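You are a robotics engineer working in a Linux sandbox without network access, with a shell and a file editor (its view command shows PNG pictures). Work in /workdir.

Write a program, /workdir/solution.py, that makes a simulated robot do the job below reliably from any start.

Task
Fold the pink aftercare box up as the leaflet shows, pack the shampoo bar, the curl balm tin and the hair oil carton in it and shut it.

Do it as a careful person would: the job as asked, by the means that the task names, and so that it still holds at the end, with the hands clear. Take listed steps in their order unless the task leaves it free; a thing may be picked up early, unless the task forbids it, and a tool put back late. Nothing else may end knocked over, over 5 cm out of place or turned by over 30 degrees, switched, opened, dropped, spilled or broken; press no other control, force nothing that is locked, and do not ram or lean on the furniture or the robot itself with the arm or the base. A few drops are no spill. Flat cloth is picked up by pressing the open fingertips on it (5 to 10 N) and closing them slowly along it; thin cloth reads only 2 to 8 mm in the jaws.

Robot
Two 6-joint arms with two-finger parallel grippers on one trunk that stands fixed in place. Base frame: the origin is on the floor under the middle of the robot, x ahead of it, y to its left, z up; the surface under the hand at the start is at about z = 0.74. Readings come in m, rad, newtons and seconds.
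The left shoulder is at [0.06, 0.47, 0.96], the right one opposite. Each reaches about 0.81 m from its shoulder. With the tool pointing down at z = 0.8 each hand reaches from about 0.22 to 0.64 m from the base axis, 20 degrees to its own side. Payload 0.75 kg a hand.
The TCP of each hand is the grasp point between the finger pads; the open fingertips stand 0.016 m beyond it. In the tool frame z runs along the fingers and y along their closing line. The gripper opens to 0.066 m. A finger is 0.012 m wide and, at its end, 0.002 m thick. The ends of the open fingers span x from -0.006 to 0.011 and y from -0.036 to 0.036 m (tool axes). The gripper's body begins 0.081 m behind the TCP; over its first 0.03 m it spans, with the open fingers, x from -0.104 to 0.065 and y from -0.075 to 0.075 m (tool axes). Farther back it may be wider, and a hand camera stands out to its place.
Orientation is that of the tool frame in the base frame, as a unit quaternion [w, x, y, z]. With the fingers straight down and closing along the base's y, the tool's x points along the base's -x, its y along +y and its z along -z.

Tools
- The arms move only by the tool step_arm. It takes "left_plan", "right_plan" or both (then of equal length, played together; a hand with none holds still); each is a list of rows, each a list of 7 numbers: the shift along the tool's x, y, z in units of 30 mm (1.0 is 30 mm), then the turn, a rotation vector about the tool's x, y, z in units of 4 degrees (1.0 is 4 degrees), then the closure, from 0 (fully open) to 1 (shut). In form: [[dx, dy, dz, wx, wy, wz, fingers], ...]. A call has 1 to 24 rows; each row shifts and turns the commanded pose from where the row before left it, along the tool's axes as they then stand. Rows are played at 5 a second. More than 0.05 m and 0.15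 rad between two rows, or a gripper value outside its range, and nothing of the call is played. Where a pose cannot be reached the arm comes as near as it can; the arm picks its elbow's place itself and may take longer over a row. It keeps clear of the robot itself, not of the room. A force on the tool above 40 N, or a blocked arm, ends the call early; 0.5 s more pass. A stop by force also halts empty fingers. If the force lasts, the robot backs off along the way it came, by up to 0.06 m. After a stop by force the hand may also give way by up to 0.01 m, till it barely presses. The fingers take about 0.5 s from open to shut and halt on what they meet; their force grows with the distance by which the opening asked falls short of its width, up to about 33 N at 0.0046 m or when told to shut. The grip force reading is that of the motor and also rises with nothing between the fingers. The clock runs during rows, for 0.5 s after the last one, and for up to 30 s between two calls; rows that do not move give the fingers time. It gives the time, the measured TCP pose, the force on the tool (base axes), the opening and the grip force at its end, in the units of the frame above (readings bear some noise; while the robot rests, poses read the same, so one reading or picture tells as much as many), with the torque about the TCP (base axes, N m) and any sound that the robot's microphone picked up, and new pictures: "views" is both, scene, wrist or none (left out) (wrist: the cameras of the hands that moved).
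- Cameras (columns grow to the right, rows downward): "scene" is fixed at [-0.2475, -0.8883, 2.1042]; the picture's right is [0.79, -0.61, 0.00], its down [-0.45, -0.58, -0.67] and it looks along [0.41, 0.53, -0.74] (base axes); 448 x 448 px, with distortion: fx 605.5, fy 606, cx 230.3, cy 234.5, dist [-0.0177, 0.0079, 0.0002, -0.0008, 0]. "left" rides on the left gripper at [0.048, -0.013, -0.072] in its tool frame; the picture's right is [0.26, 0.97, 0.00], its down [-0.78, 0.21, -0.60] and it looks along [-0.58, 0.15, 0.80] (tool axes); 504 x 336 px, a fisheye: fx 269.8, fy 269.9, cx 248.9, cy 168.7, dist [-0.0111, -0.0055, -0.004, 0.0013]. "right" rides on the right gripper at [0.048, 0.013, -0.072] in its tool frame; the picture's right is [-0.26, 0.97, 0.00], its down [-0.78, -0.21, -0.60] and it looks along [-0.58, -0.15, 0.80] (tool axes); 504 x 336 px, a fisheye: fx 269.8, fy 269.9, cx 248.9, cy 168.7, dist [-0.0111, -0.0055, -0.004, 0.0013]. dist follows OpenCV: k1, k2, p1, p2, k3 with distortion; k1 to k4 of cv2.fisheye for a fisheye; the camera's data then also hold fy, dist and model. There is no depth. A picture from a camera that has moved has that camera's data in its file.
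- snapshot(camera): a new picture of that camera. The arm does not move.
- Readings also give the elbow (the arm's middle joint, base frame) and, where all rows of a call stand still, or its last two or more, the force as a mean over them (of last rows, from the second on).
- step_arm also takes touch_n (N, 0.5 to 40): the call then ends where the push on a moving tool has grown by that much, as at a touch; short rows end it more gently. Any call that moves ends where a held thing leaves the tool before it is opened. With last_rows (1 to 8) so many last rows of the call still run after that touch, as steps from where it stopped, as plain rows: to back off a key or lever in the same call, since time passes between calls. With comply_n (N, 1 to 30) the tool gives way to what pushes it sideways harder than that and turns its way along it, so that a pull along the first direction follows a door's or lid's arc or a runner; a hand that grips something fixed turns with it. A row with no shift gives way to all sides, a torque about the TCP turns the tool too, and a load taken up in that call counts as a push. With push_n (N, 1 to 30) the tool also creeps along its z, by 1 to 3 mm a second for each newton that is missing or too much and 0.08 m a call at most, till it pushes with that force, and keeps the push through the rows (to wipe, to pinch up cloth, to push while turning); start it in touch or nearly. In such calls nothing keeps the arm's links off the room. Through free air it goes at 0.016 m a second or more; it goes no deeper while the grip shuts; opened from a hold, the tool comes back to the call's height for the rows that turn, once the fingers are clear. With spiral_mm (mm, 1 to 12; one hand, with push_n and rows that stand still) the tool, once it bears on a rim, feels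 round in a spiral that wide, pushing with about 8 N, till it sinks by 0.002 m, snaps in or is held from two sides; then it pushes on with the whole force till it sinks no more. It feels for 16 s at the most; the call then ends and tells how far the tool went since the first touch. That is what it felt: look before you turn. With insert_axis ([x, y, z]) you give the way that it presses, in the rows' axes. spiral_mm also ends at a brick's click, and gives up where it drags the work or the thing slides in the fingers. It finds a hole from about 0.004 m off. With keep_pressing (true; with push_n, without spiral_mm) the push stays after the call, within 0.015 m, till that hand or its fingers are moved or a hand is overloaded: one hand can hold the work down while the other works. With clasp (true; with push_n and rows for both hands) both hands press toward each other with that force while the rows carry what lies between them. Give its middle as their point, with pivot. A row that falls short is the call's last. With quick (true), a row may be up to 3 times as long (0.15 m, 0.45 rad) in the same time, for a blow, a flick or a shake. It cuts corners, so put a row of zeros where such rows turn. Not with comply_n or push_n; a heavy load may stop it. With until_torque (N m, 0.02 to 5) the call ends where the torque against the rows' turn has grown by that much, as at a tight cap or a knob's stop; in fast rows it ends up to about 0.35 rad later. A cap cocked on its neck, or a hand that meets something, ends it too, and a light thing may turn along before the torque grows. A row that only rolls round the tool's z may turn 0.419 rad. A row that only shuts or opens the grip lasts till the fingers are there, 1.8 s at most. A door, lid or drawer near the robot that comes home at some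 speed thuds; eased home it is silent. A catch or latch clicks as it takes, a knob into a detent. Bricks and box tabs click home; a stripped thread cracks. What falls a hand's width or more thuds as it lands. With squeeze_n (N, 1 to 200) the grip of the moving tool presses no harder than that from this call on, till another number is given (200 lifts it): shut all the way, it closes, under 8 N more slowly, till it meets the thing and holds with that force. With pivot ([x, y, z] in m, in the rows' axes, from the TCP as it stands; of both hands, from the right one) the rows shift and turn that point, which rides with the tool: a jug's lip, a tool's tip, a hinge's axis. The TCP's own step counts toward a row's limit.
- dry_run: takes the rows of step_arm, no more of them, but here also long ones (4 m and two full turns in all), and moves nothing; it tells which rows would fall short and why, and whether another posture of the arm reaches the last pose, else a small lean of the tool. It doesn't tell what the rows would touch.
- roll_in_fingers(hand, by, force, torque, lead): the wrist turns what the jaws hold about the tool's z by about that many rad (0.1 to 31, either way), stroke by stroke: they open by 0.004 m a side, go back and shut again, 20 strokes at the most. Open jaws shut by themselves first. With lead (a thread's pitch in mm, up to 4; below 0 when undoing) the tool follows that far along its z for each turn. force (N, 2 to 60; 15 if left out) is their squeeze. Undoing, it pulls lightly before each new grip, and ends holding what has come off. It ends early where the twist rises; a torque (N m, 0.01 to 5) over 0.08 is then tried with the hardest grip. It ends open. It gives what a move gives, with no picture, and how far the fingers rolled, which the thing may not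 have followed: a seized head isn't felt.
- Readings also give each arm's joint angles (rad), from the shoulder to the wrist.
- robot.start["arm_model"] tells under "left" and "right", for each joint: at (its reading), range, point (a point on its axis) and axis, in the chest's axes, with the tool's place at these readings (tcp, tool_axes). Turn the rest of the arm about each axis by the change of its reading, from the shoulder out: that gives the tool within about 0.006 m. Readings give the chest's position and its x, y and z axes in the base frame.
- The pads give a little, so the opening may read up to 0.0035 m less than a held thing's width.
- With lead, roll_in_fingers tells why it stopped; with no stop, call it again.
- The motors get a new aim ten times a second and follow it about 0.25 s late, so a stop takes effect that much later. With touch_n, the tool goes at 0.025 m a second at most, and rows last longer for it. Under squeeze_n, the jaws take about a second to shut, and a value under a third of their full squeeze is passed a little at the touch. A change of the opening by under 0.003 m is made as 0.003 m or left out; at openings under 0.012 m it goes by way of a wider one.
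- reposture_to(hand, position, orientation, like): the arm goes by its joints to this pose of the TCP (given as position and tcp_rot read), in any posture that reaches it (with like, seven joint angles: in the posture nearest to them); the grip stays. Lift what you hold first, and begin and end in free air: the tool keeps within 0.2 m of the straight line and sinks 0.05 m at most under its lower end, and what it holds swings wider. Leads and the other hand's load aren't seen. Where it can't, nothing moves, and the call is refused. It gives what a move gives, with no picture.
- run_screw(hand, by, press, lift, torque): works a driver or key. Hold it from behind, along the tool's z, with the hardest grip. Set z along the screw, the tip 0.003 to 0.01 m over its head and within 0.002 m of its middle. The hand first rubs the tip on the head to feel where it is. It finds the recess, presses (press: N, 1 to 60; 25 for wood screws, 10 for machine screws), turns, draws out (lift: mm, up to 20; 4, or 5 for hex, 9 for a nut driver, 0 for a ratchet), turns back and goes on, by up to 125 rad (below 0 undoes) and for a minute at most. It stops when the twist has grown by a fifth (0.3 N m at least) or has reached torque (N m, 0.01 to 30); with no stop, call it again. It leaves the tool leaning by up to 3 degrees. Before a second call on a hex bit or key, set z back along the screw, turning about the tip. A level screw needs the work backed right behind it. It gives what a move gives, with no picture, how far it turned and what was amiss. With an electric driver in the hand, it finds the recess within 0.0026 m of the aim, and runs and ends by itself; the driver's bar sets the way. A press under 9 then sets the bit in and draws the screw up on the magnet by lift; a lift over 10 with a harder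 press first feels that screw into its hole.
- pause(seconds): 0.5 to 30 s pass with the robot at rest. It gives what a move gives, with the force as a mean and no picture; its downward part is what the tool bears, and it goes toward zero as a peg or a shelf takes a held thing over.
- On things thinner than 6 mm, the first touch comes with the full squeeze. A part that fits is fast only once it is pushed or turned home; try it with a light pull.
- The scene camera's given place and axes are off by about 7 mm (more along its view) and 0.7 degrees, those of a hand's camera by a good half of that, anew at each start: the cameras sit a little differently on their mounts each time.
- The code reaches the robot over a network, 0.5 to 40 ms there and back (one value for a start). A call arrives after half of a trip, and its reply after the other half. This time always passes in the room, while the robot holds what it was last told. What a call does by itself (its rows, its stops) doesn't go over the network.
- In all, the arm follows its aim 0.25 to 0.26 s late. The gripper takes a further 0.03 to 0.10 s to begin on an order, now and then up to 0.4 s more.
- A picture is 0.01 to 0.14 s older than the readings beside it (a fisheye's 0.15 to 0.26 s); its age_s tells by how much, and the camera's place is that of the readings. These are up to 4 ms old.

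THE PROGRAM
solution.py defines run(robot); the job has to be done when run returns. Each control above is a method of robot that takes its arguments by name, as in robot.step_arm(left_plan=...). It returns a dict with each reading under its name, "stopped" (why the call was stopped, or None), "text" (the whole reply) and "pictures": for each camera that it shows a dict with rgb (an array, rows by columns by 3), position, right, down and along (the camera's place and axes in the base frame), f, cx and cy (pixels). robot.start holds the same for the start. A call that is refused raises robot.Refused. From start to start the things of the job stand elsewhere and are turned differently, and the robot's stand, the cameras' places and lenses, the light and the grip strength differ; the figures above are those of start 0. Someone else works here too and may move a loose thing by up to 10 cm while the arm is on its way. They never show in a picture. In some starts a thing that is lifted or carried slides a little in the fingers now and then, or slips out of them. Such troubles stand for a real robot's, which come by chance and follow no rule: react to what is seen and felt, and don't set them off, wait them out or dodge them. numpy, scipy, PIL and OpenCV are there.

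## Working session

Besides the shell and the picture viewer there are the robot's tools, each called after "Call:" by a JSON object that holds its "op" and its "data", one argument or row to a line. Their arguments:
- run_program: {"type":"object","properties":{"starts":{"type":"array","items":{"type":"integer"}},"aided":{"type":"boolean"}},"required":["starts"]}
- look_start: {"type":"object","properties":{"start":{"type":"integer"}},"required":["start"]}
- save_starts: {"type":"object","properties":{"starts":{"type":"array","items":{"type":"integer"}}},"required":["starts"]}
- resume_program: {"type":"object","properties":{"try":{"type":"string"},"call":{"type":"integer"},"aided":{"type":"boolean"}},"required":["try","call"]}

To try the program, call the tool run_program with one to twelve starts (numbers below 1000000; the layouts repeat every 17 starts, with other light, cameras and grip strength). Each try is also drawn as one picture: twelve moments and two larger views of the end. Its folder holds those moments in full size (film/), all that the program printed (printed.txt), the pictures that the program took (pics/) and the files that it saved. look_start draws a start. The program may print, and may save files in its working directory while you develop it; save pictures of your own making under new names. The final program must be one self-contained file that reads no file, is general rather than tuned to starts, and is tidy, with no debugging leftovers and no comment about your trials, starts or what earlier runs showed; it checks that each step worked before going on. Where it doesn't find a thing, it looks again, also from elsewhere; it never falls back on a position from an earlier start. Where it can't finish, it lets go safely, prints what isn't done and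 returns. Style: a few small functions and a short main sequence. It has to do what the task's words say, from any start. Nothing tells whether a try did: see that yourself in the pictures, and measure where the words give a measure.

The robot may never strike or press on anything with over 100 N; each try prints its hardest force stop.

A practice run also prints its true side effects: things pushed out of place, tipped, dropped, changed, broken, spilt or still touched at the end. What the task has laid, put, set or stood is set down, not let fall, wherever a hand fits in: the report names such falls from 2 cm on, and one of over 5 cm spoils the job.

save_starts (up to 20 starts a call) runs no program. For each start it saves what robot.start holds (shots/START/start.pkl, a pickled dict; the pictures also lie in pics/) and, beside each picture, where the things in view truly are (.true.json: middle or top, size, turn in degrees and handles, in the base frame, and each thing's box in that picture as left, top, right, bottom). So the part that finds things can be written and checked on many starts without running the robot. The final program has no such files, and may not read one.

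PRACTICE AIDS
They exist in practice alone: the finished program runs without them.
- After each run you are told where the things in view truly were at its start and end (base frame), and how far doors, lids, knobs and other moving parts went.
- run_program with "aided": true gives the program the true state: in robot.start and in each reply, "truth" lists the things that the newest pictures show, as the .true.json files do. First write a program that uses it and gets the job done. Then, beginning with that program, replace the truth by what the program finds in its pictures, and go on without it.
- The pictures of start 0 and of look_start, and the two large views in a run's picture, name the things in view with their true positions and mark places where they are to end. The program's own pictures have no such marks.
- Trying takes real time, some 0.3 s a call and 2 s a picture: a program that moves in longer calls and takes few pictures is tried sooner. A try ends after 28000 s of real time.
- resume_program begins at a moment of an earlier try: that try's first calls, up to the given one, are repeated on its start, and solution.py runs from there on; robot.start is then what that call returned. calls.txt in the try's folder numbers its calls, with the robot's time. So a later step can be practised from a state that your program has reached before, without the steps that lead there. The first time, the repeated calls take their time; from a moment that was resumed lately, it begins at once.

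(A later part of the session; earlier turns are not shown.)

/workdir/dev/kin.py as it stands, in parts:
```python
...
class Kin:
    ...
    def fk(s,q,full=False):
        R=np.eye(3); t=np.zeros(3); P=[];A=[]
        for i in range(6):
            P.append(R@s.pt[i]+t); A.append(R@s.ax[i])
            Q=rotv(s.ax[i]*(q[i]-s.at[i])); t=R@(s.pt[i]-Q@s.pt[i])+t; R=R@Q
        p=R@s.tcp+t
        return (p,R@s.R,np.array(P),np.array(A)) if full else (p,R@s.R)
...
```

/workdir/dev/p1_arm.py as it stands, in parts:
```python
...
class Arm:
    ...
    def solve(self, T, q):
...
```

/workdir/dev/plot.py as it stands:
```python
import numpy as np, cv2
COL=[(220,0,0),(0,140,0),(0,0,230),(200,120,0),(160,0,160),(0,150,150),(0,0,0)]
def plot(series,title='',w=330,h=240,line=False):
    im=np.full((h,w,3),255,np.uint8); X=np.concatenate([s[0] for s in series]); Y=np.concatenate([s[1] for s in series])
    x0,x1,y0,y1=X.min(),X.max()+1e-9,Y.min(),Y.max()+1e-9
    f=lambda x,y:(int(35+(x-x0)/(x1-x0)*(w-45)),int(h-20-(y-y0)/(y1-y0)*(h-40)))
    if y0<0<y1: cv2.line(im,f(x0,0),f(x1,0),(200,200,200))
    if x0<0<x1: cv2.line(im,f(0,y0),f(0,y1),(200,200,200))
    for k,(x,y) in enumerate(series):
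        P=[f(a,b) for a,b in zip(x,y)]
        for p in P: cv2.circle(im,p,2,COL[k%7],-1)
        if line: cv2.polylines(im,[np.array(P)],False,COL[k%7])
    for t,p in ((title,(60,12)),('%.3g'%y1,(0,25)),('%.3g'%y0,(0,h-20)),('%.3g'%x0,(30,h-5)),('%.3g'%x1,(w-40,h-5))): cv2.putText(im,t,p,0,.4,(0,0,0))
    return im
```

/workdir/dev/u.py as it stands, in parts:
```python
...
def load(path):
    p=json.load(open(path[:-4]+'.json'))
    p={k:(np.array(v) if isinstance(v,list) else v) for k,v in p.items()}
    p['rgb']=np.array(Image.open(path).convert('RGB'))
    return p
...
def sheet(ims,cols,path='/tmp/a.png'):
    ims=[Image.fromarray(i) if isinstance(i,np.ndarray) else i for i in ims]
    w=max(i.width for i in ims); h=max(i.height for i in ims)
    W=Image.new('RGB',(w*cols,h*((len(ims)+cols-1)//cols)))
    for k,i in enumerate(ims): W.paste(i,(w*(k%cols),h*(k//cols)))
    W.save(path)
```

View /tmp/a.png

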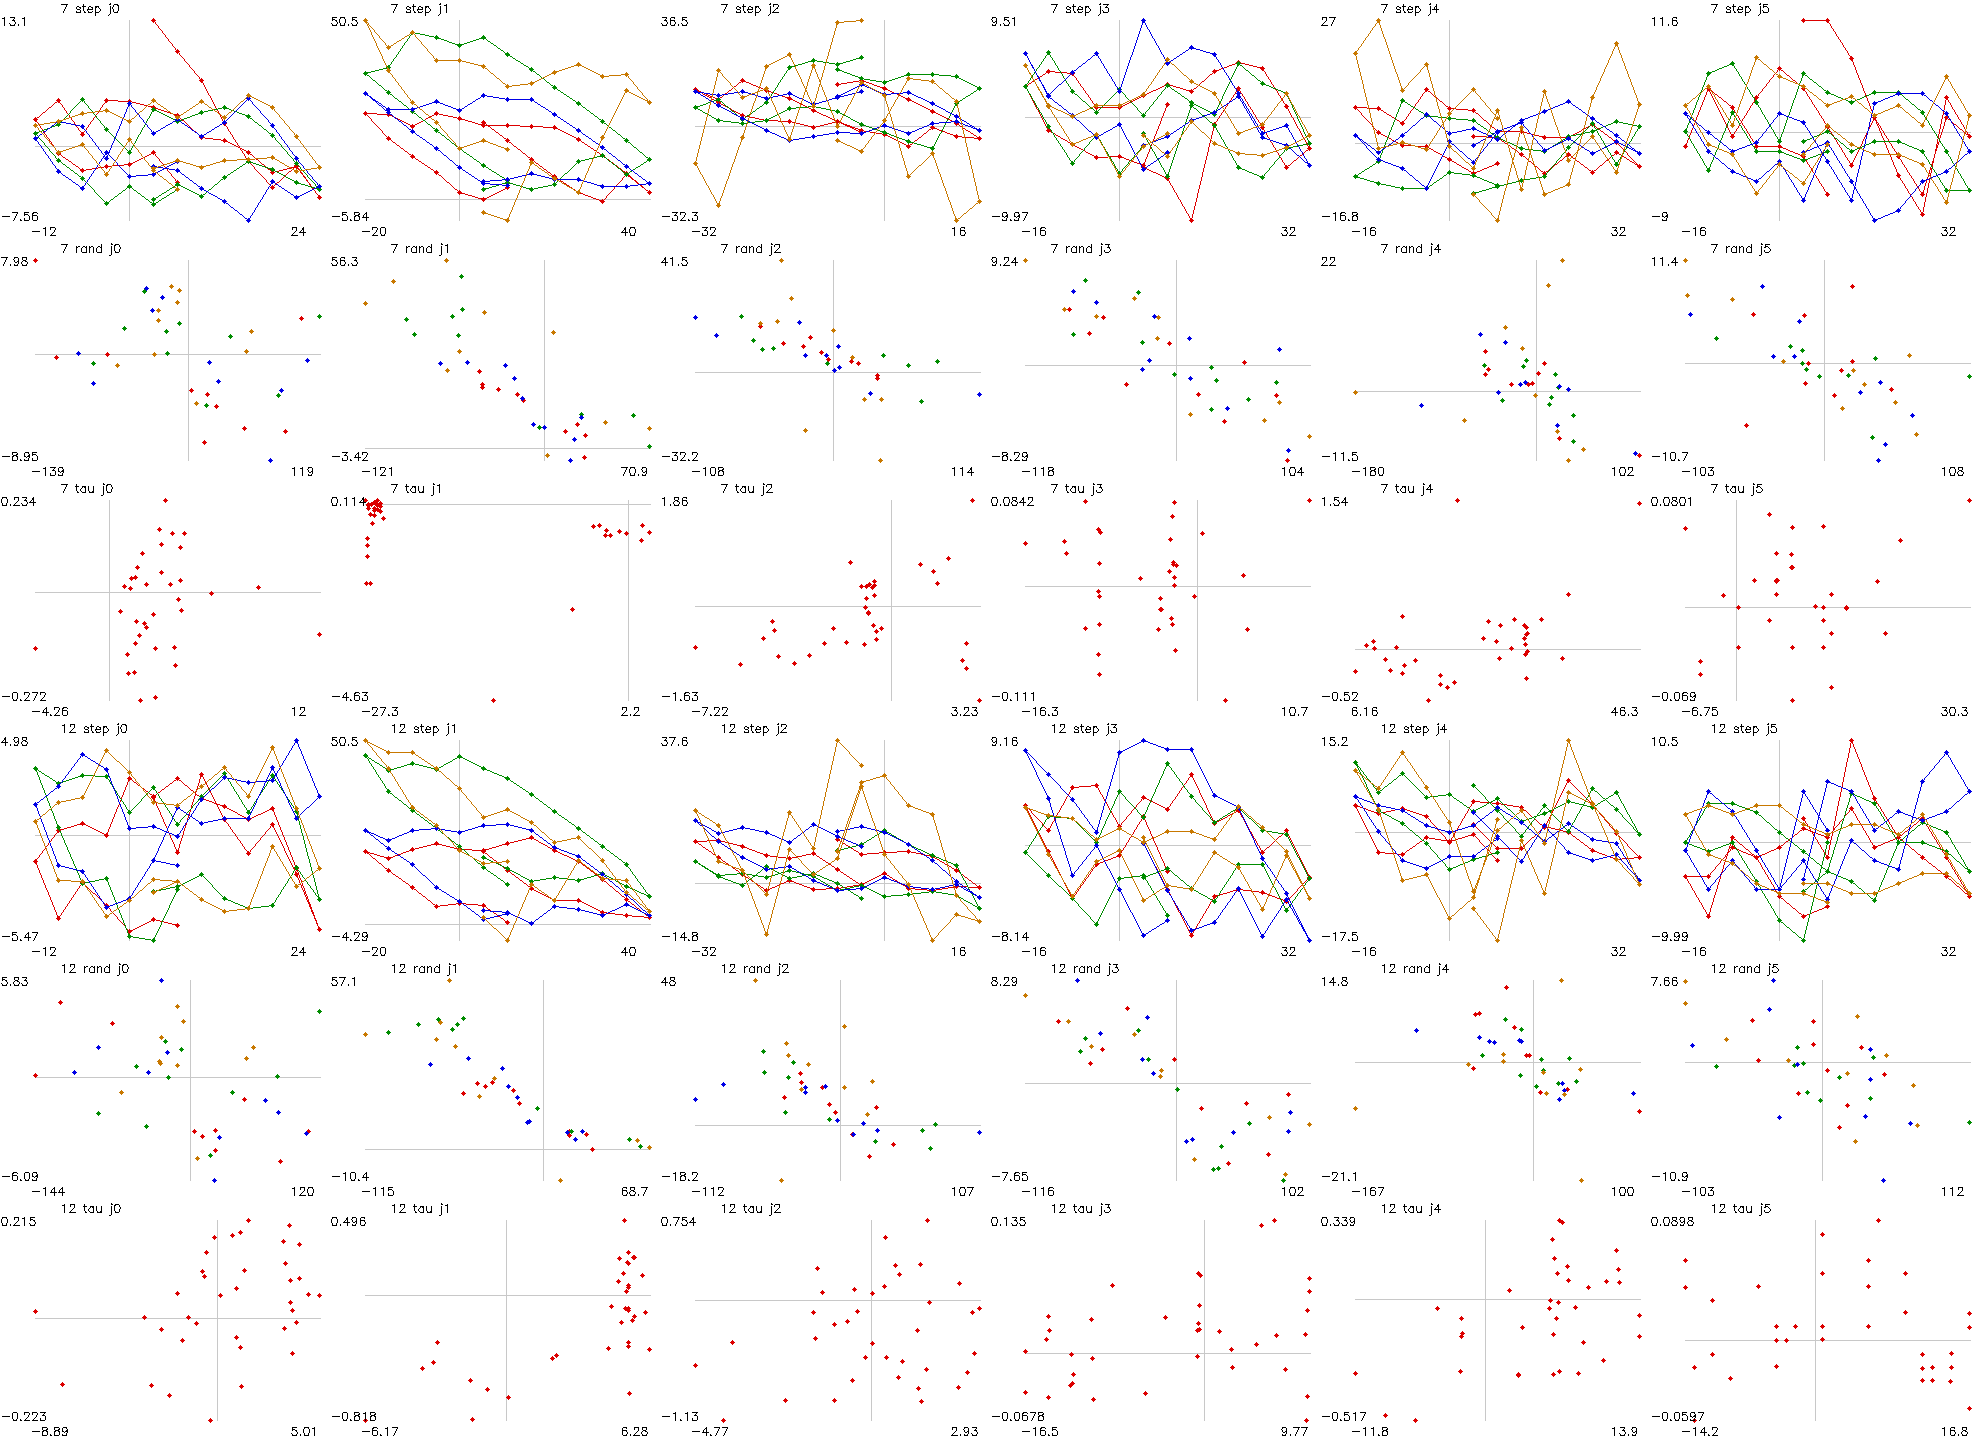

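```bash
cd /workdir; ls dev runs; cat dev/p1_arm.py; cat dev/exp_base.py
```

```text
dev:
base0.py
bundle.py
errm.py
exp_base.py
film.py
fing.py
fing2.py
flatfit.py
fric.py
fric2.py
fric3.py
kin.py
p1_arm.py
plot.py
u.py

runs:
002_start0
003_start1
003_start7
004_start7
005_start7
006_start12
006_start7
"""Folds the pink mailer box, packs the three goods and shuts the lid."""
import cv2
import numpy as np
from scipy.spatial.transform import Rotation

MM = 1e-3
JOINTS = [0, 1, 3, 4, 5, 6]
OPEN = 0.066
TIP = np.array([3.4, 0.0, 15.65]) * MM
DOWN = np.diag([-1.0, 1.0, -1.0])


def rotv(v):
    return cv2.Rodrigues(np.asarray(v, float))[0]


def logr(R):
    return Rotation.from_matrix(R).as_rotvec()


def rx(deg):
    return rotv([np.radians(deg), 0, 0])


def ry(deg):
    return rotv([0, np.radians(deg), 0])


def rz(deg):
    return rotv([0, 0, np.radians(deg)])


def frame(R, p):
    T = np.eye(4)
    T[:3, :3], T[:3, 3] = R, p
    return T


def apply(T, points):
    return np.asarray(points) @ T[:3, :3].T + T[:3, 3]


def blend(A, B, s):
    R = A[:3, :3] @ rotv(s * logr(A[:3, :3].T @ B[:3, :3]))
    return frame(R, (1 - s) * A[:3, 3] + s * B[:3, 3])


def gap(A, B):
    return np.linalg.norm(A[:3, 3] - B[:3, 3]), np.linalg.norm(logr(A[:3, :3].T @ B[:3, :3]))


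class Arm:
    """Kinematics of one arm, its calibration and what its motors were last told."""

    FRICTION = np.array([3.0, 12.0, 8.0, 4.0, 4.0, 5.0]) * 1e-3

    def __init__(self, name, start):
        self.name = name
        model = start["arm_model"][name]
        chest = np.array(start["chest position"])
        self.at = np.array(model["at"])[JOINTS]
        self.range = np.array(model["range"])[JOINTS]
        self.points = np.array(model["point"])[JOINTS] + chest
        axes = np.array(model["axis"])[JOINTS]
        self.axes = axes / np.linalg.norm(axes, axis=1, keepdims=True)
        self.home = frame(Rotation.from_matrix(np.array(model["tool_axes"]).T).as_matrix(), model["tcp"] + chest)
        self.offset, self.shift = np.zeros(6), np.zeros(3)
        self.read(start)
        self.aim, self.told = self.q.copy(), self.q.copy()
        self.bias = np.array([0, 6e-3, 0, 0, 0, 0])
        self.way = np.zeros(6)
        self.width = OPEN

    def chain(self, q):
        T, points, axes = np.eye(4), [], []
        for point, axis, angle in zip(self.points, self.axes, q - self.at):
            points.append(apply(T, point))
            axes.append(T[:3, :3] @ axis)
            R = rotv(axis * angle)
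            T = T @ frame(R, point - R @ point)
        return T @ self.home, np.array(points), np.array(axes)

    def solve(self, T, q):
        for _ in range(60):
            now, points, axes = self.chain(q)
            miss = np.r_[T[:3, 3] - now[:3, 3], 0.2 * logr(T[:3, :3] @ now[:3, :3].T)]
            if np.abs(miss).max() < 1e-5:
                break
            J = np.r_[np.cross(axes, now[:3, 3] - points).T, 0.2 * axes.T]
            step = J.T @ np.linalg.solve(J @ J.T + 2e-5 * np.eye(6), miss)
            q = np.clip(q + step * min(1, 0.3 / np.abs(step).max()), self.range[:, 0] + 0.02, self.range[:, 1] - 0.02)
        return q, np.linalg.norm(miss)

    def read(self, reply):
        w, x, y, z = reply[self.name + "_tcp_rot"]
        q = np.array(reply[self.name + "_joint angles"])[JOINTS]
        tcp, points, axes = self.chain(q)
        J = np.cross(axes, tcp[:3, 3] - points).T
        miss = reply[self.name + "_position"] - tcp[:3, 3]
        self.q = q + J.T @ np.linalg.solve(J @ J.T + 0.02 * np.eye(3), miss)
        self.reading = frame(Rotation.from_quat([x, y, z, w]).as_matrix(), reply[self.name + "_position"])
        self.force = np.array(reply[self.name + "_ft_force"])
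        self.opening = reply[self.name + "_width"]

    def tip(self, q=None):
        """True pose of the point midway between the fingertips."""
        T = self.chain((self.q if q is None else q) + self.offset)[0]
        return frame(T[:3, :3], apply(T, TIP) + self.shift)

    def joints_for(self, tip, q):
        T = frame(tip[:3, :3], apply(tip, -TIP) - self.shift)
        q, miss = self.solve(T, q + self.offset)
        return q - self.offset, miss

    def route(self, goals, step):
        """Joint angles and jaw openings, row by row, through (tip pose, opening) goals."""
        rows, q, width = [], self.aim, self.width
        for goal, new_width in goals:
            start = self.tip(q)
            length, turn = gap(start, goal)
            n = int(np.ceil(max(length / step, turn / min(4 * step, 0.11), 1e-9)))
            for s in np.arange(1, n + 1) / n:
                q, miss = self.joints_for(blend(start, goal, s), q)
                rows.append((q, width + s * (new_width - width), miss))
            width = new_width
        return rows

    def row(self, told, width):
        A, B = self.chain(self.told)[0], self.chain(told)[0]
        self.told, self.width = told, width
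        shift = A[:3, :3].T @ (B[:3, 3] - A[:3, 3]) / 0.03
        turn = np.degrees(logr(A[:3, :3].T @ B[:3, :3])) / 4
        return [float(v) for v in (*shift, *turn, np.clip(1 - width / OPEN, 0, 1))]

    def lead(self, q):
        """Motor aim that brings the joints to q against their friction."""
        change = q - self.aim
        self.way = np.clip(self.way + change / 1.5e-3, -1, 1)
        self.aim = q
        return q + self.way * self.FRICTION - self.bias

import pickle
np.set_printoptions(precision=4, suppress=True, linewidth=200)
CAL={(7, 'left'):[1.0, 0.38, 0.01, -4.06, 1.55, 1.48, 4.8, 2.78, 1.48, -0.13, -0.22, -0.3, 4.3, -4.05, 1.66],
(7, 'right'):[0.94, -0.08, 0.43, -3.37, 0.92, -1.33, -3.8, 3.13, 2.87, 0.01, 0.01, -0.09, 4.12, 4.42, -1.79]}
class X:
    def __init__(s,robot):
        s.robot=robot; s.arms={h:Arm(h,robot.start) for h in ('left','right')}; s.f=open('log.txt','w'); s.log=[]; s.n=0
        s.box=frame(rz(5.1),[.3792,.0653,.74]); s.r=robot.start
        for h,a in s.arms.items():
            a.offset=np.radians(CAL[7,h][:6]); a.shift=np.array(CAL[7,h][12:])*MM-[0,0,.0012]
            T=frame(DOWN,a.reading[:3,3]+[0,0,.01]); a.told=a.solve(T,a.q)[0]
            r=robot.reposture_to(hand=h,position=T[:3,3].tolist(),orientation=[0,0,1,0]); s.n+=1; a.read(r); a.aim=a.q.copy()
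    def p(s,*a): print(*a,file=s.f,flush=True)
    def B(s,p,R): return s.box@frame(R@DOWN,np.array(p,float)*MM)
    def call(s,plans,**kw):
        r=s.robot.step_arm(**{h+'_plan':p for h,p in plans.items()},**kw); s.n+=1; s.r=r
        for a in s.arms.values(): a.read(r)
        if r['stopped']: s.p('STOP',r['stopped'])
        for k in r:
            if 'sound' in k or 'hear' in k: s.p(k,r[k])
        return r
    def go(s,h,goals,step=.02,settle=0,tag='',**kw):
        a=s.arms[h]; rows=[]
        for q,w,miss in a.route([(s.B(p,R),w*MM) for p,R,w in goals],step):
            if miss>1e-3: s.p('miss',miss)
            told=a.lead(q); T0,T1=a.chain(a.told)[0],a.chain(told)[0]; d,t=gap(T0,T1); n=int(np.ceil(max(d/.045,t/.14,1e-9))); q0=a.told
            for i in range(n): rows.append(a.row(q0+(told-q0)*(i+1)/n,w))
        for i in range(0,len(rows),24): s.call({h:rows[i:i+24]},**kw)
        if not settle and tag: s.show(h,tag)
        for i in range(settle):
            e=a.aim-a.q
            if gap(a.tip(),a.tip(a.aim))[0]<.0005: break
            flip=(np.sign(e)!=np.sign(a.way))&(np.abs(e)>1e-3)
            if i==0: a.bias=a.bias-e*.7
            told=a.told+e+flip*(np.sign(e)-a.way)*a.FRICTION*.8; a.way=np.where(flip,np.sign(e),a.way)
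            s.call({h:[a.row(told,a.width)]})
        if settle: s.show(h,'  settled')
    def show(s,h,tag):
        a=s.arms[h]; T=np.linalg.inv(s.box)@a.tip(); A=np.linalg.inv(s.box)@a.tip(a.aim)
        s.p(s.n,h[0],tag,'tip',(T[:3,3]/MM).round(1),'err',((T-A)[:3,3]/MM).round(1),'dq',((a.q-a.aim)*1e3).round(0),'w',round(a.opening/MM,1),'F',(s.box[:3,:3].T@a.force).round(0),s.r[h+'_gripper_force'],s.ang())
    def ang(s):
        o=[]
        for t in s.r.get('truth',[]):
            n=t['name'][19:]
            if 'now' in t and abs(t['now'])>.4: o.append(''.join(w[0] for w in n.split())+n.split()[-1][1]+':%.0f'%t['now'])
            if t['name']=='pink aftercare box': o.insert(0,'%s %.0f t%.0f'%(np.round((np.array(t['centre'])-[.379,.065,.741])/MM).astype(int),t['yaw'],t['tilt']))
        return ' '.join(o)
    def rebox(s):
        t={t['name']:t for t in s.r['truth']}['pink aftercare box']; s.box=frame(rz(t['yaw']),[*t['centre'][:2],.74])
    def pic(s,h,views='wrist'):
        a=s.arms[h]; r=s.call({h:[a.row(a.told,a.width)]},views=views); s.log.append(r); s.p('   pic',len(s.log)-1,s.ang()); pickle.dump(s.log,open('log.pkl','wb'))
```

View /workdir/start0/pics/000_scene.png

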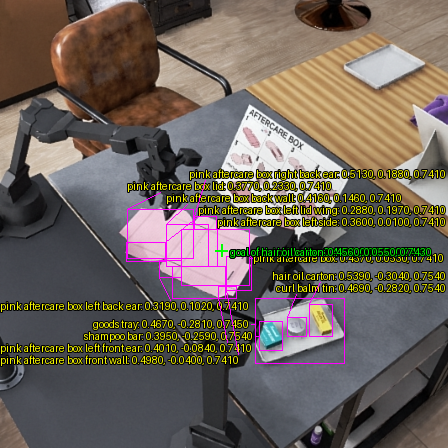

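```bash
cd /workdir; sed -n '/^class X/,$p' solution.py | sed -n '/^def run/,$p'; cat dev/fric3.py; cat dev/film.py; cat dev/u.py; ls runs/006_start7
```

```text
def run(robot):
    x=X(robot); D=[]; rng=np.random.default_rng(0)
    def cmd(h,q,n=1,tag=''):
        a=x.arms[h]; q0=a.told; d,t=gap(a.chain(q0)[0],a.chain(q)[0]); n=max(n,int(np.ceil(max(d/.025,t/.1))))
        rows=[a.row(q0+(q-q0)*(i+1)/n,a.width) for i in range(n)]
        for i in range(0,n,24): r=x.call({h:rows[i:i+24]})
        a.aim=q; D.append((h,tag,q,a.q.copy(),a.force,r[h+'_wrist_torque']))
    for h,o,ps in (('left','right',[(.3,.3,.86),(.42,.05,.86)]),('right','left',[(.3,-.2,.86),(.36,.04,.86)])):
        a=x.arms[o]; cmd(o,a.solve(frame(DOWN,[.25,.45 if o=='left' else -.45,1.0]),a.q)[0])
        a=x.arms[h]
        for p in ps:
            q=a.solve(frame(DOWN,p),a.q)[0]; cmd(h,q)
            for k in [1]*8+[-1]*12+[1]*6:
                cmd(h,a.told+k*np.array([3,5,-4,4,4,4])*1e-3,tag='step')
            for i in range(10): cmd(h,q+rng.normal(0,.04,6),tag='rand')
    h='right'; a=x.arms[h]
    q=a.solve(frame(DOWN,[.26,-.43,.80]),a.q)[0]; cmd(h,a.solve(frame(DOWN,[.26,-.43,.90]),a.q)[0]); a.width=0; cmd(h,q,4)
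    for z in np.r_[np.arange(.775,.751,-.002)]: cmd(h,a.solve(frame(DOWN,[.26,-.43,z]),a.q)[0],tag='press')
    q=a.told
    for j in (0,3,4,5):
        for k in (1,2,0,-1,-2,0): cmd(h,q+np.eye(6)[j]*k*.015,tag='j%d'%j)
    cmd(h,a.solve(frame(DOWN,[.26,-.43,.90]),a.q)[0])
    pickle.dump(D,open('D.pkl','wb'))
from kin import *
from plot import plot
ims=[]
for s in (7,12):
    D=pickle.load(open(f'../runs/006_start{s}/D.pkl','rb'))
    G=[];
    for d in D:
        if d[1]=='': G.append([])
        G[-1].append(d)
    G=[g for g in G if len(g)>20 and g[1][1]=='step']
    for j in range(6): ims.append(plot([(np.array([d[2][j]-g[0][2][j] for d in g[1:27]])*1e3,np.array([d[3][j]-d[2][j] for d in g[1:27]])*1e3) for g in G],f'{s} step j{j}',line=True))
    for j in range(6): ims.append(plot([(np.array([g[i][2][j]-g[i-1][3][j] for i in range(27,37)])*1e3,np.array([d[3][j]-d[2][j] for d in g[27:37]])*1e3) for g in G],f'{s} rand j{j}'))
    k=Kin('right'); P=[d for d in D if d[1]=='press' or d[1].startswith('j')]; E=[];T=[]
    for d in P:
        p0,R0,Pt,A=k.fk(d[3],True); Jm=np.r_[np.cross(A,p0-Pt).T,A.T]; T.append(Jm.T@np.r_[d[4],d[5]]); E.append(d[3]-d[2])
        if s==12: print(d[1],(p0*1e3).round(1),(E[-1]*1e3).round(0),d[4],d[5])
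    E=np.array(E);T=np.array(T)
    for j in range(6): ims.append(plot([(E[:,j]*1e3,T[:,j])],f'{s} tau j{j}'))
sheet(ims,6)
import sys
from u import *
# usage: film.py run [crop]  : sheet of the logged pictures
d=sorted(glob.glob('/workdir/runs/*'))[-1] if len(sys.argv)<2 or sys.argv[1]=='-' else glob.glob('/workdir/runs/'+sys.argv[1]+'*')[-1]
L=pickle.load(open(d+'/log.pkl','rb')); ims=[]
sel=[int(a) for a in sys.argv[2:]] or range(len(L))
for i in sel:
    for c,p in L[i]['pictures'].items():
        if c=='scene':
            t=[t for t in L[i].get('truth',[]) if t['name']=='pink aftercare box']
            uv=proj(p,np.array(t[0]['centre'] if t else [.38,.1,.74])+[0,0,.04]); r=.2*p['f']/np.linalg.norm(p['position']-[.38,.1,.74])
            im=Image.fromarray(p['rgb']).resize((504,336),Image.LANCZOS,box=tuple(np.clip([uv[0]-r*1.2,uv[1]-r*.8,uv[0]+r*1.2,uv[1]+r*.8],0,448)))
        else: im=Image.fromarray(np.rot90(p['rgb'],2))
        im=np.array(im); cv2.putText(im,str(i),(5,20),0,.7,(0,255,0),2); ims.append(im)
sheet(ims,3 if len(ims)<10 else 4)
import json, numpy as np, cv2, glob, os, pickle
from PIL import Image
from scipy.spatial.transform import Rotation as Rot
np.set_printoptions(precision=4,suppress=True,linewidth=200)
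def load(path):
    p=json.load(open(path[:-4]+'.json'))
    p={k:(np.array(v) if isinstance(v,list) else v) for k,v in p.items()}
    p['rgb']=np.array(Image.open(path).convert('RGB'))
    return p
def camR(p):
    R=np.c_[p['right'],p['down'],p['along']]; U,_,V=np.linalg.svd(R); return U@V
def projc(p,c):
    c=np.asarray(c,float); k=p['dist']
    if p['model']=='fisheye':
        r=np.hypot(c[...,0],c[...,1])+1e-12; t=np.arctan2(r,c[...,2]); t2=t*t
        s=t*(1+t2*(k[0]+t2*(k[1]+t2*(k[2]+t2*k[3]))))/r
        x,y=c[...,0]*s,c[...,1]*s
    else:
        x,y=c[...,0]/c[...,2],c[...,1]/c[...,2]; r2=x*x+y*y; s=1+r2*(k[0]+r2*(k[1]+r2*k[4]))
        x,y=x*s+2*k[2]*x*y+k[3]*(r2+2*x*x), y*s+k[2]*(r2+2*y*y)+2*k[3]*x*y
    return np.stack([p['f']*x+p['cx'],p['fy']*y+p['cy']],-1)
def proj(p,X): return projc(p,(np.asarray(X)-p['position'])@camR(p))
def rz(a): return Rot.from_euler('z',a,degrees=True).as_matrix()
def ry(a): return Rot.from_euler('y',a,degrees=True).as_matrix()
def rx(a): return Rot.from_euler('x',a,degrees=True).as_matrix()
def truth(s):
    th={}
    for c in ['scene','left','right']:
        for t in json.load(open(f'/workdir/shots/{s}/pics/000_{c}.true.json'))['things']: th[t['name'].replace('pink aftercare ','')]=t
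    return th
def rectify(p,c,yaw,xr,yr,res,z=0.743):
    xs=np.arange(xr[1],xr[0],-res); ys=np.arange(yr[1],yr[0],-res)
    X,Y=np.meshgrid(xs,ys,indexing='ij')
    P=np.stack([X,Y,0*X],-1)@rz(yaw).T+[c[0],c[1],z]
    uv=proj(p,P).astype(np.float32)
    return cv2.remap(p['rgb'],uv[...,0],uv[...,1],cv2.INTER_CUBIC)
def sheet(ims,cols,path='/tmp/a.png'):
    ims=[Image.fromarray(i) if isinstance(i,np.ndarray) else i for i in ims]
    w=max(i.width for i in ims); h=max(i.height for i in ims)
    W=Image.new('RGB',(w*cols,h*((len(ims)+cols-1)//cols)))
    for k,i in enumerate(ims): W.paste(i,(w*(k%cols),h*(k//cols)))
    W.save(path)
D.pkl
calls.txt
film
film.png
log.txt
pics
printed.txt
solution.py
```

```bash
cd /workdir/dev; cat kin.py plot.py; cat > fric4.py <<'E'
from kin import *
from plot import plot
ims=[]
for s in (7,12):
    D=pickle.load(open(f'../runs/006_start{s}/D.pkl','rb'))
    rows=[];last={}
    for d in D:
        h=d[0]
        if h in last and d[1] in('','rand','step'):
            k=Kin(h); p0,R0,Pt,A=k.fk(d[3],True)
            # gravity moment about each joint of unit masses at elbow, wrist and hand
            M=[np.array([np.dot(A[j],np.cross(p-Pt[j],[0,0,-1.])) if j<jj else 0 for j in range(6)]) for p,jj in((Pt[2],2),(Pt[4],4),(p0-R0[:,2]*.1,6))]
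            rows.append((h,d[3]-last[h],d[3]-d[2],M,d[1]))
        last[h]=d[3]
    for h in('left','right'):
      for j in range(6):
        R=[r for r in rows if r[0]==h and abs(r[1][j])>.008]
        G=np.array([.5*r[3][0][j]+.5*r[3][1][j]+r[3][2][j] for r in R]); sg=np.array([np.sign(r[1][j]) for r in R]); e=np.array([r[2][j] for r in R])*1e3
        X=np.c_[np.ones(len(G)),G,sg,sg*abs(G)]
        c=np.linalg.solve(X.T@X+np.diag([1e-3,1e-3,1e-3,1e-3]),X.T@e); print(s,h,j,len(G),c.round(1),'rms',(e-X@c).std().round(1),'G',G.min().round(2),G.max().round(2))
        if j in(1,2,4): ims.append(plot([(G[sg>0],e[sg>0]),(G[sg<0],e[sg<0])],f'{s}{h} j{j}'))
sheet(ims,6)
E
python3 fric4.py
```

```text
from u import *
ST=pickle.load(open('/workdir/shots/0/start.pkl','rb'))
J=[0,1,3,4,5,6]
def rotv(v): return Rot.from_rotvec(v).as_matrix()
class Kin:
    def __init__(s,h,st=ST):
        m=st['arm_model'][h]; s.at=np.array(m['at'])[J]; s.rng=np.array(m['range'])[J]
        s.pt=np.array(m['point'])[J]+[0,0,.96]; s.ax=np.array(m['axis'])[J]; s.ax/=np.linalg.norm(s.ax,axis=1)[:,None]
        s.tcp=np.array(m['tcp'])+[0,0,.96]; U,_,V=np.linalg.svd(np.array(m['tool_axes']).T); s.R=U@V
    def fk(s,q,full=False):
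        R=np.eye(3); t=np.zeros(3); P=[];A=[]
        for i in range(6):
            P.append(R@s.pt[i]+t); A.append(R@s.ax[i])
            Q=rotv(s.ax[i]*(q[i]-s.at[i])); t=R@(s.pt[i]-Q@s.pt[i])+t; R=R@Q
        p=R@s.tcp+t
        return (p,R@s.R,np.array(P),np.array(A)) if full else (p,R@s.R)
    def ik(s,p,R,q=None):
        q=s.at.copy() if q is None else q.copy()
        for _ in range(80):
            p0,R0,P,A=s.fk(q,True); e=np.r_[p-p0,.2*Rot.from_matrix(R@R0.T).as_rotvec()]
            if np.abs(e).max()<1e-5: break
            Jm=np.r_[np.cross(A,p0-P).T,.2*A.T]
            d=Jm.T@np.linalg.solve(Jm@Jm.T+1e-4*np.eye(6),e); d*=min(1,.3/np.abs(d).max())
            q=np.clip(q+d,s.rng[:,0],s.rng[:,1])
        return q,np.linalg.norm(e)
DOWN=np.diag([-1.,1,-1])
if __name__=='__main__':
    k=Kin('left'); print(k.fk(k.at),k.rng)
    print(np.linalg.norm(np.diff(np.r_[k.pt,[k.tcp]],axis=0),axis=1))
    print(k.ik(np.array([.42,0,.88]),ry(20)@DOWN))
    k=Kin('right')
    for tilt in (0,15,30,45,60):
        for z in (.76,.80,.86):
            best=0
            for d in np.arange(.4,.85,.01):
                q,e=k.ik(np.array([.06+d*.6,-.47+d*.8,z]),rz(53.13)@ry(-tilt)@DOWN)
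                if e<1e-3: best=d;qq=q
            print(tilt,z,round(best,2),qq)
import numpy as np, cv2
COL=[(220,0,0),(0,140,0),(0,0,230),(200,120,0),(160,0,160),(0,150,150),(0,0,0)]
def plot(series,title='',w=330,h=240,line=False):
    im=np.full((h,w,3),255,np.uint8); X=np.concatenate([s[0] for s in series]); Y=np.concatenate([s[1] for s in series])
    x0,x1,y0,y1=X.min(),X.max()+1e-9,Y.min(),Y.max()+1e-9
    f=lambda x,y:(int(35+(x-x0)/(x1-x0)*(w-45)),int(h-20-(y-y0)/(y1-y0)*(h-40)))
    if y0<0<y1: cv2.line(im,f(x0,0),f(x1,0),(200,200,200))
    if x0<0<x1: cv2.line(im,f(0,y0),f(0,y1),(200,200,200))
    for k,(x,y) in enumerate(series):
        P=[f(a,b) for a,b in zip(x,y)]
        for p in P: cv2.circle(im,p,2,COL[k%7],-1)
        if line: cv2.polylines(im,[np.array(P)],False,COL[k%7])
    for t,p in ((title,(60,12)),('%.3g'%y1,(0,25)),('%.3g'%y0,(0,h-20)),('%.3g'%x0,(30,h-5)),('%.3g'%x1,(w-40,h-5))): cv2.putText(im,t,p,0,.4,(0,0,0))
    return im
7 left 0 19 [ 0.2  0.  -2.6  0. ] rms 3.4 G 0.0 0.0
7 left 1 25 [  4.3  17.8  -2.1 -14.1] rms 4.2 G 0.24 0.97
7 left 2 26 [-5.1 34.  -4.8 -2.3] rms 7.1 G 0.32 0.44
7 left 3 24 [  0.5  34.8  -2.4 -44.6] rms 2.5 G -0.0 0.01
7 left 4 26 [-0.2 54.9 -2.7 -5.6] rms 5.1 G -0.01 0.0
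7 left 5 30 [-0.2  0.  -0.2  0. ] rms 4.1 G -0.0 0.0
7 right 0 21 [ 0.2  0.  -2.   0. ] rms 2.9 G 0.0 0.0
7 right 1 27 [-7.5 32.  -4.5 -9.1] rms 10.0 G 0.28 1.05
7 right 2 39 [ 13.6 -23.8 -31.1  69.9] rms 17.1 G 0.23 0.45
7 right 3 22 [  0.5  79.5  -2.9 -64.7] rms 2.7 G -0.01 0.01
7 right 4 46 [  3.8  37.6   0.5 132.6] rms 10.5 G -0.01 0.02
7 right 5 29 [-0.1 -0.  -3.9 -0. ] rms 4.2 G -0.0 0.0
12 left 0 19 [-0.6  0.  -1.3  0. ] rms 2.4 G 0.0 0.0
12 left 1 21 [  0.6  25.4  -1.4 -15.9] rms 3.6 G 0.24 0.97
12 left 2 19 [  9.7 -13.5 -13.6  14.1] rms 7.1 G 0.32 0.44
12 left 3 22 [ -0.8  15.3  -3.7 -31.7] rms 1.9 G -0.0 0.01
12 left 4 21 [  2.   42.6  -2.3 -11.6] rms 5.1 G -0.01 0.0
12 left 5 22 [-0.6  0.   0.2 -0. ] rms 3.2 G -0.0 0.0
12 right 0 20 [ 0.3  0.  -1.9  0. ] rms 2.7 G 0.0 0.0
12 right 1 22 [  1.8  18.1  -3.1 -11.3] rms 6.3 G 0.28 1.04
12 right 2 35 [-13.1  56.5 -19.3  43. ] rms 13.6 G 0.23 0.47
12 right 3 21 [ -0.1  40.9  -3.1 -46.7] rms 2.2 G -0.01 0.01
12 right 4 30 [ -0.1   4.8  -3.8 117.5] rms 7.4 G -0.01 0.02
12 right 5 28 [ 0.1 -0.  -1.9 -0. ] rms 4.8 G -0.0 0.0
```

View /tmp/a.png

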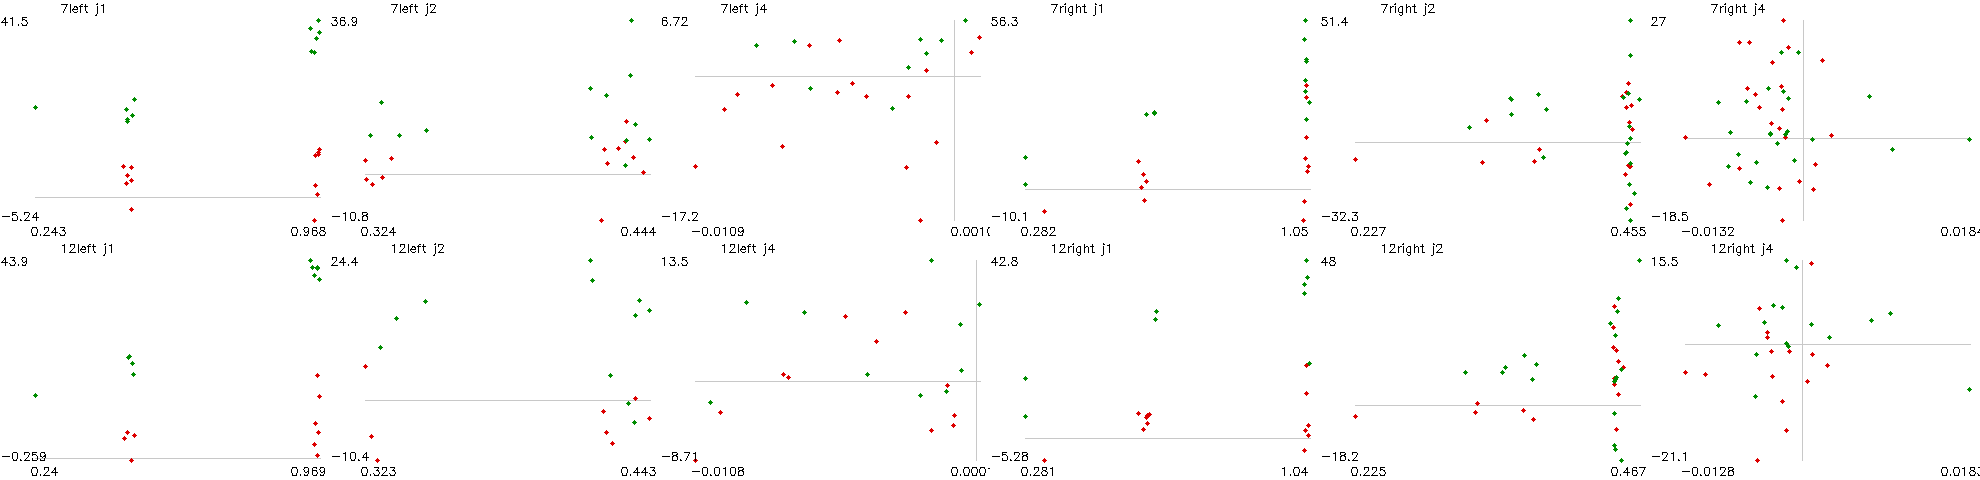

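```bash
cd /workdir/dev; cat > fric5.py <<'E'
from kin import *
from plot import plot
ims=[]
for s in (7,12):
    D=pickle.load(open(f'../runs/006_start{s}/D.pkl','rb'))
    G=[]
    for d in D:
        if d[1]=='': G.append([])
        G[-1].append(d)
    G=[g for g in G if len(g)>15]
    S=[[] for j in range(6)]
    for g in G:
        k=Kin(g[0][0]);E=[];T=[]
        if g[0][2][2]<.3 and 0: continue
        for d in g:
            p0,R0,Pt,A=k.fk(d[3],True); Jm=np.r_[np.cross(A,p0-Pt).T,A.T]; T.append(Jm.T@np.r_[d[4],d[5]]); E.append(d[3]-d[2])
        E=np.array(E);T=np.array(T)
        print(s,g[0][0],g[0][2].round(2),[ (round(np.polyfit(E[:,j],T[:,j],1)[0]),round(np.corrcoef(E[:,j],T[:,j])[0,1],1)) for j in range(6)])
        for j in range(6): S[j].append((E[:,j]*1e3,T[:,j]))
    for j in range(6): ims.append(plot(S[j],f'{s} j{j}'))
sheet(ims,6)
E
python3 fric5.py | sed 's/np.float64//g'
```

```text
7 left [0.62 0.03 2.26 0.   0.85 0.61] [(8, (0.3)), (-3, (-0.1)), (155, (0.9)), (12, (0.5)), (-70, (-0.6)), (2, (0.2))]
7 left [0.86 0.82 0.96 0.   1.36 0.86] [(-1, (-0.0)), (-22, (-0.5)), (149, (0.7)), (18, (0.5)), (-130, (-0.5)), (2, (0.3))]
7 right [0.84 0.21 2.   0.   0.92 0.84] [(-4, (-0.1)), (14, (0.3)), (137, (0.8)), (13, (0.5)), (-8, (-0.0)), (3, (0.3))]
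7 right [1.04 1.07 0.47 0.   1.6  1.04] [(16, (0.2)), (2, (0.0)), (0, (-0.0)), (12, (0.4)), (22, (0.2)), (2, (0.4))]
7 right [ 0.2  -0.01  2.64  0.    0.52  0.2 ] [(8, (0.2)), (-20, (-0.3)), (85, (0.3)), (0, (-0.0)), (20, (0.4)), (1, (0.2))]
12 left [0.62 0.03 2.26 0.   0.85 0.61] [(16, (0.3)), (1, (0.0)), (149, (0.8)), (18, (0.6)), (-35, (-0.3)), (2, (0.2))]
12 left [0.86 0.82 0.96 0.   1.36 0.86] [(3, (0.0)), (-12, (-0.2)), (141, (0.6)), (13, (0.4)), (-124, (-0.4)), (4, (0.4))]
12 right [0.84 0.21 2.   0.   0.92 0.84] [(2, (0.0)), (1, (0.0)), (202, (0.9)), (15, (0.7)), (-69, (-0.4)), (-2, (-0.3))]
12 right [1.04 1.07 0.47 0.   1.6  1.04] [(6, (0.1)), (-4, (-0.1)), (13, (0.1)), (18, (0.5)), (-16, (-0.1)), (1, (0.2))]
12 right [ 0.2  -0.01  2.64  0.    0.52  0.2 ] [(13, (0.4)), (63, (0.7)), (56, (0.2)), (2, (0.3)), (16, (0.5)), (-1, (-0.2))]
```

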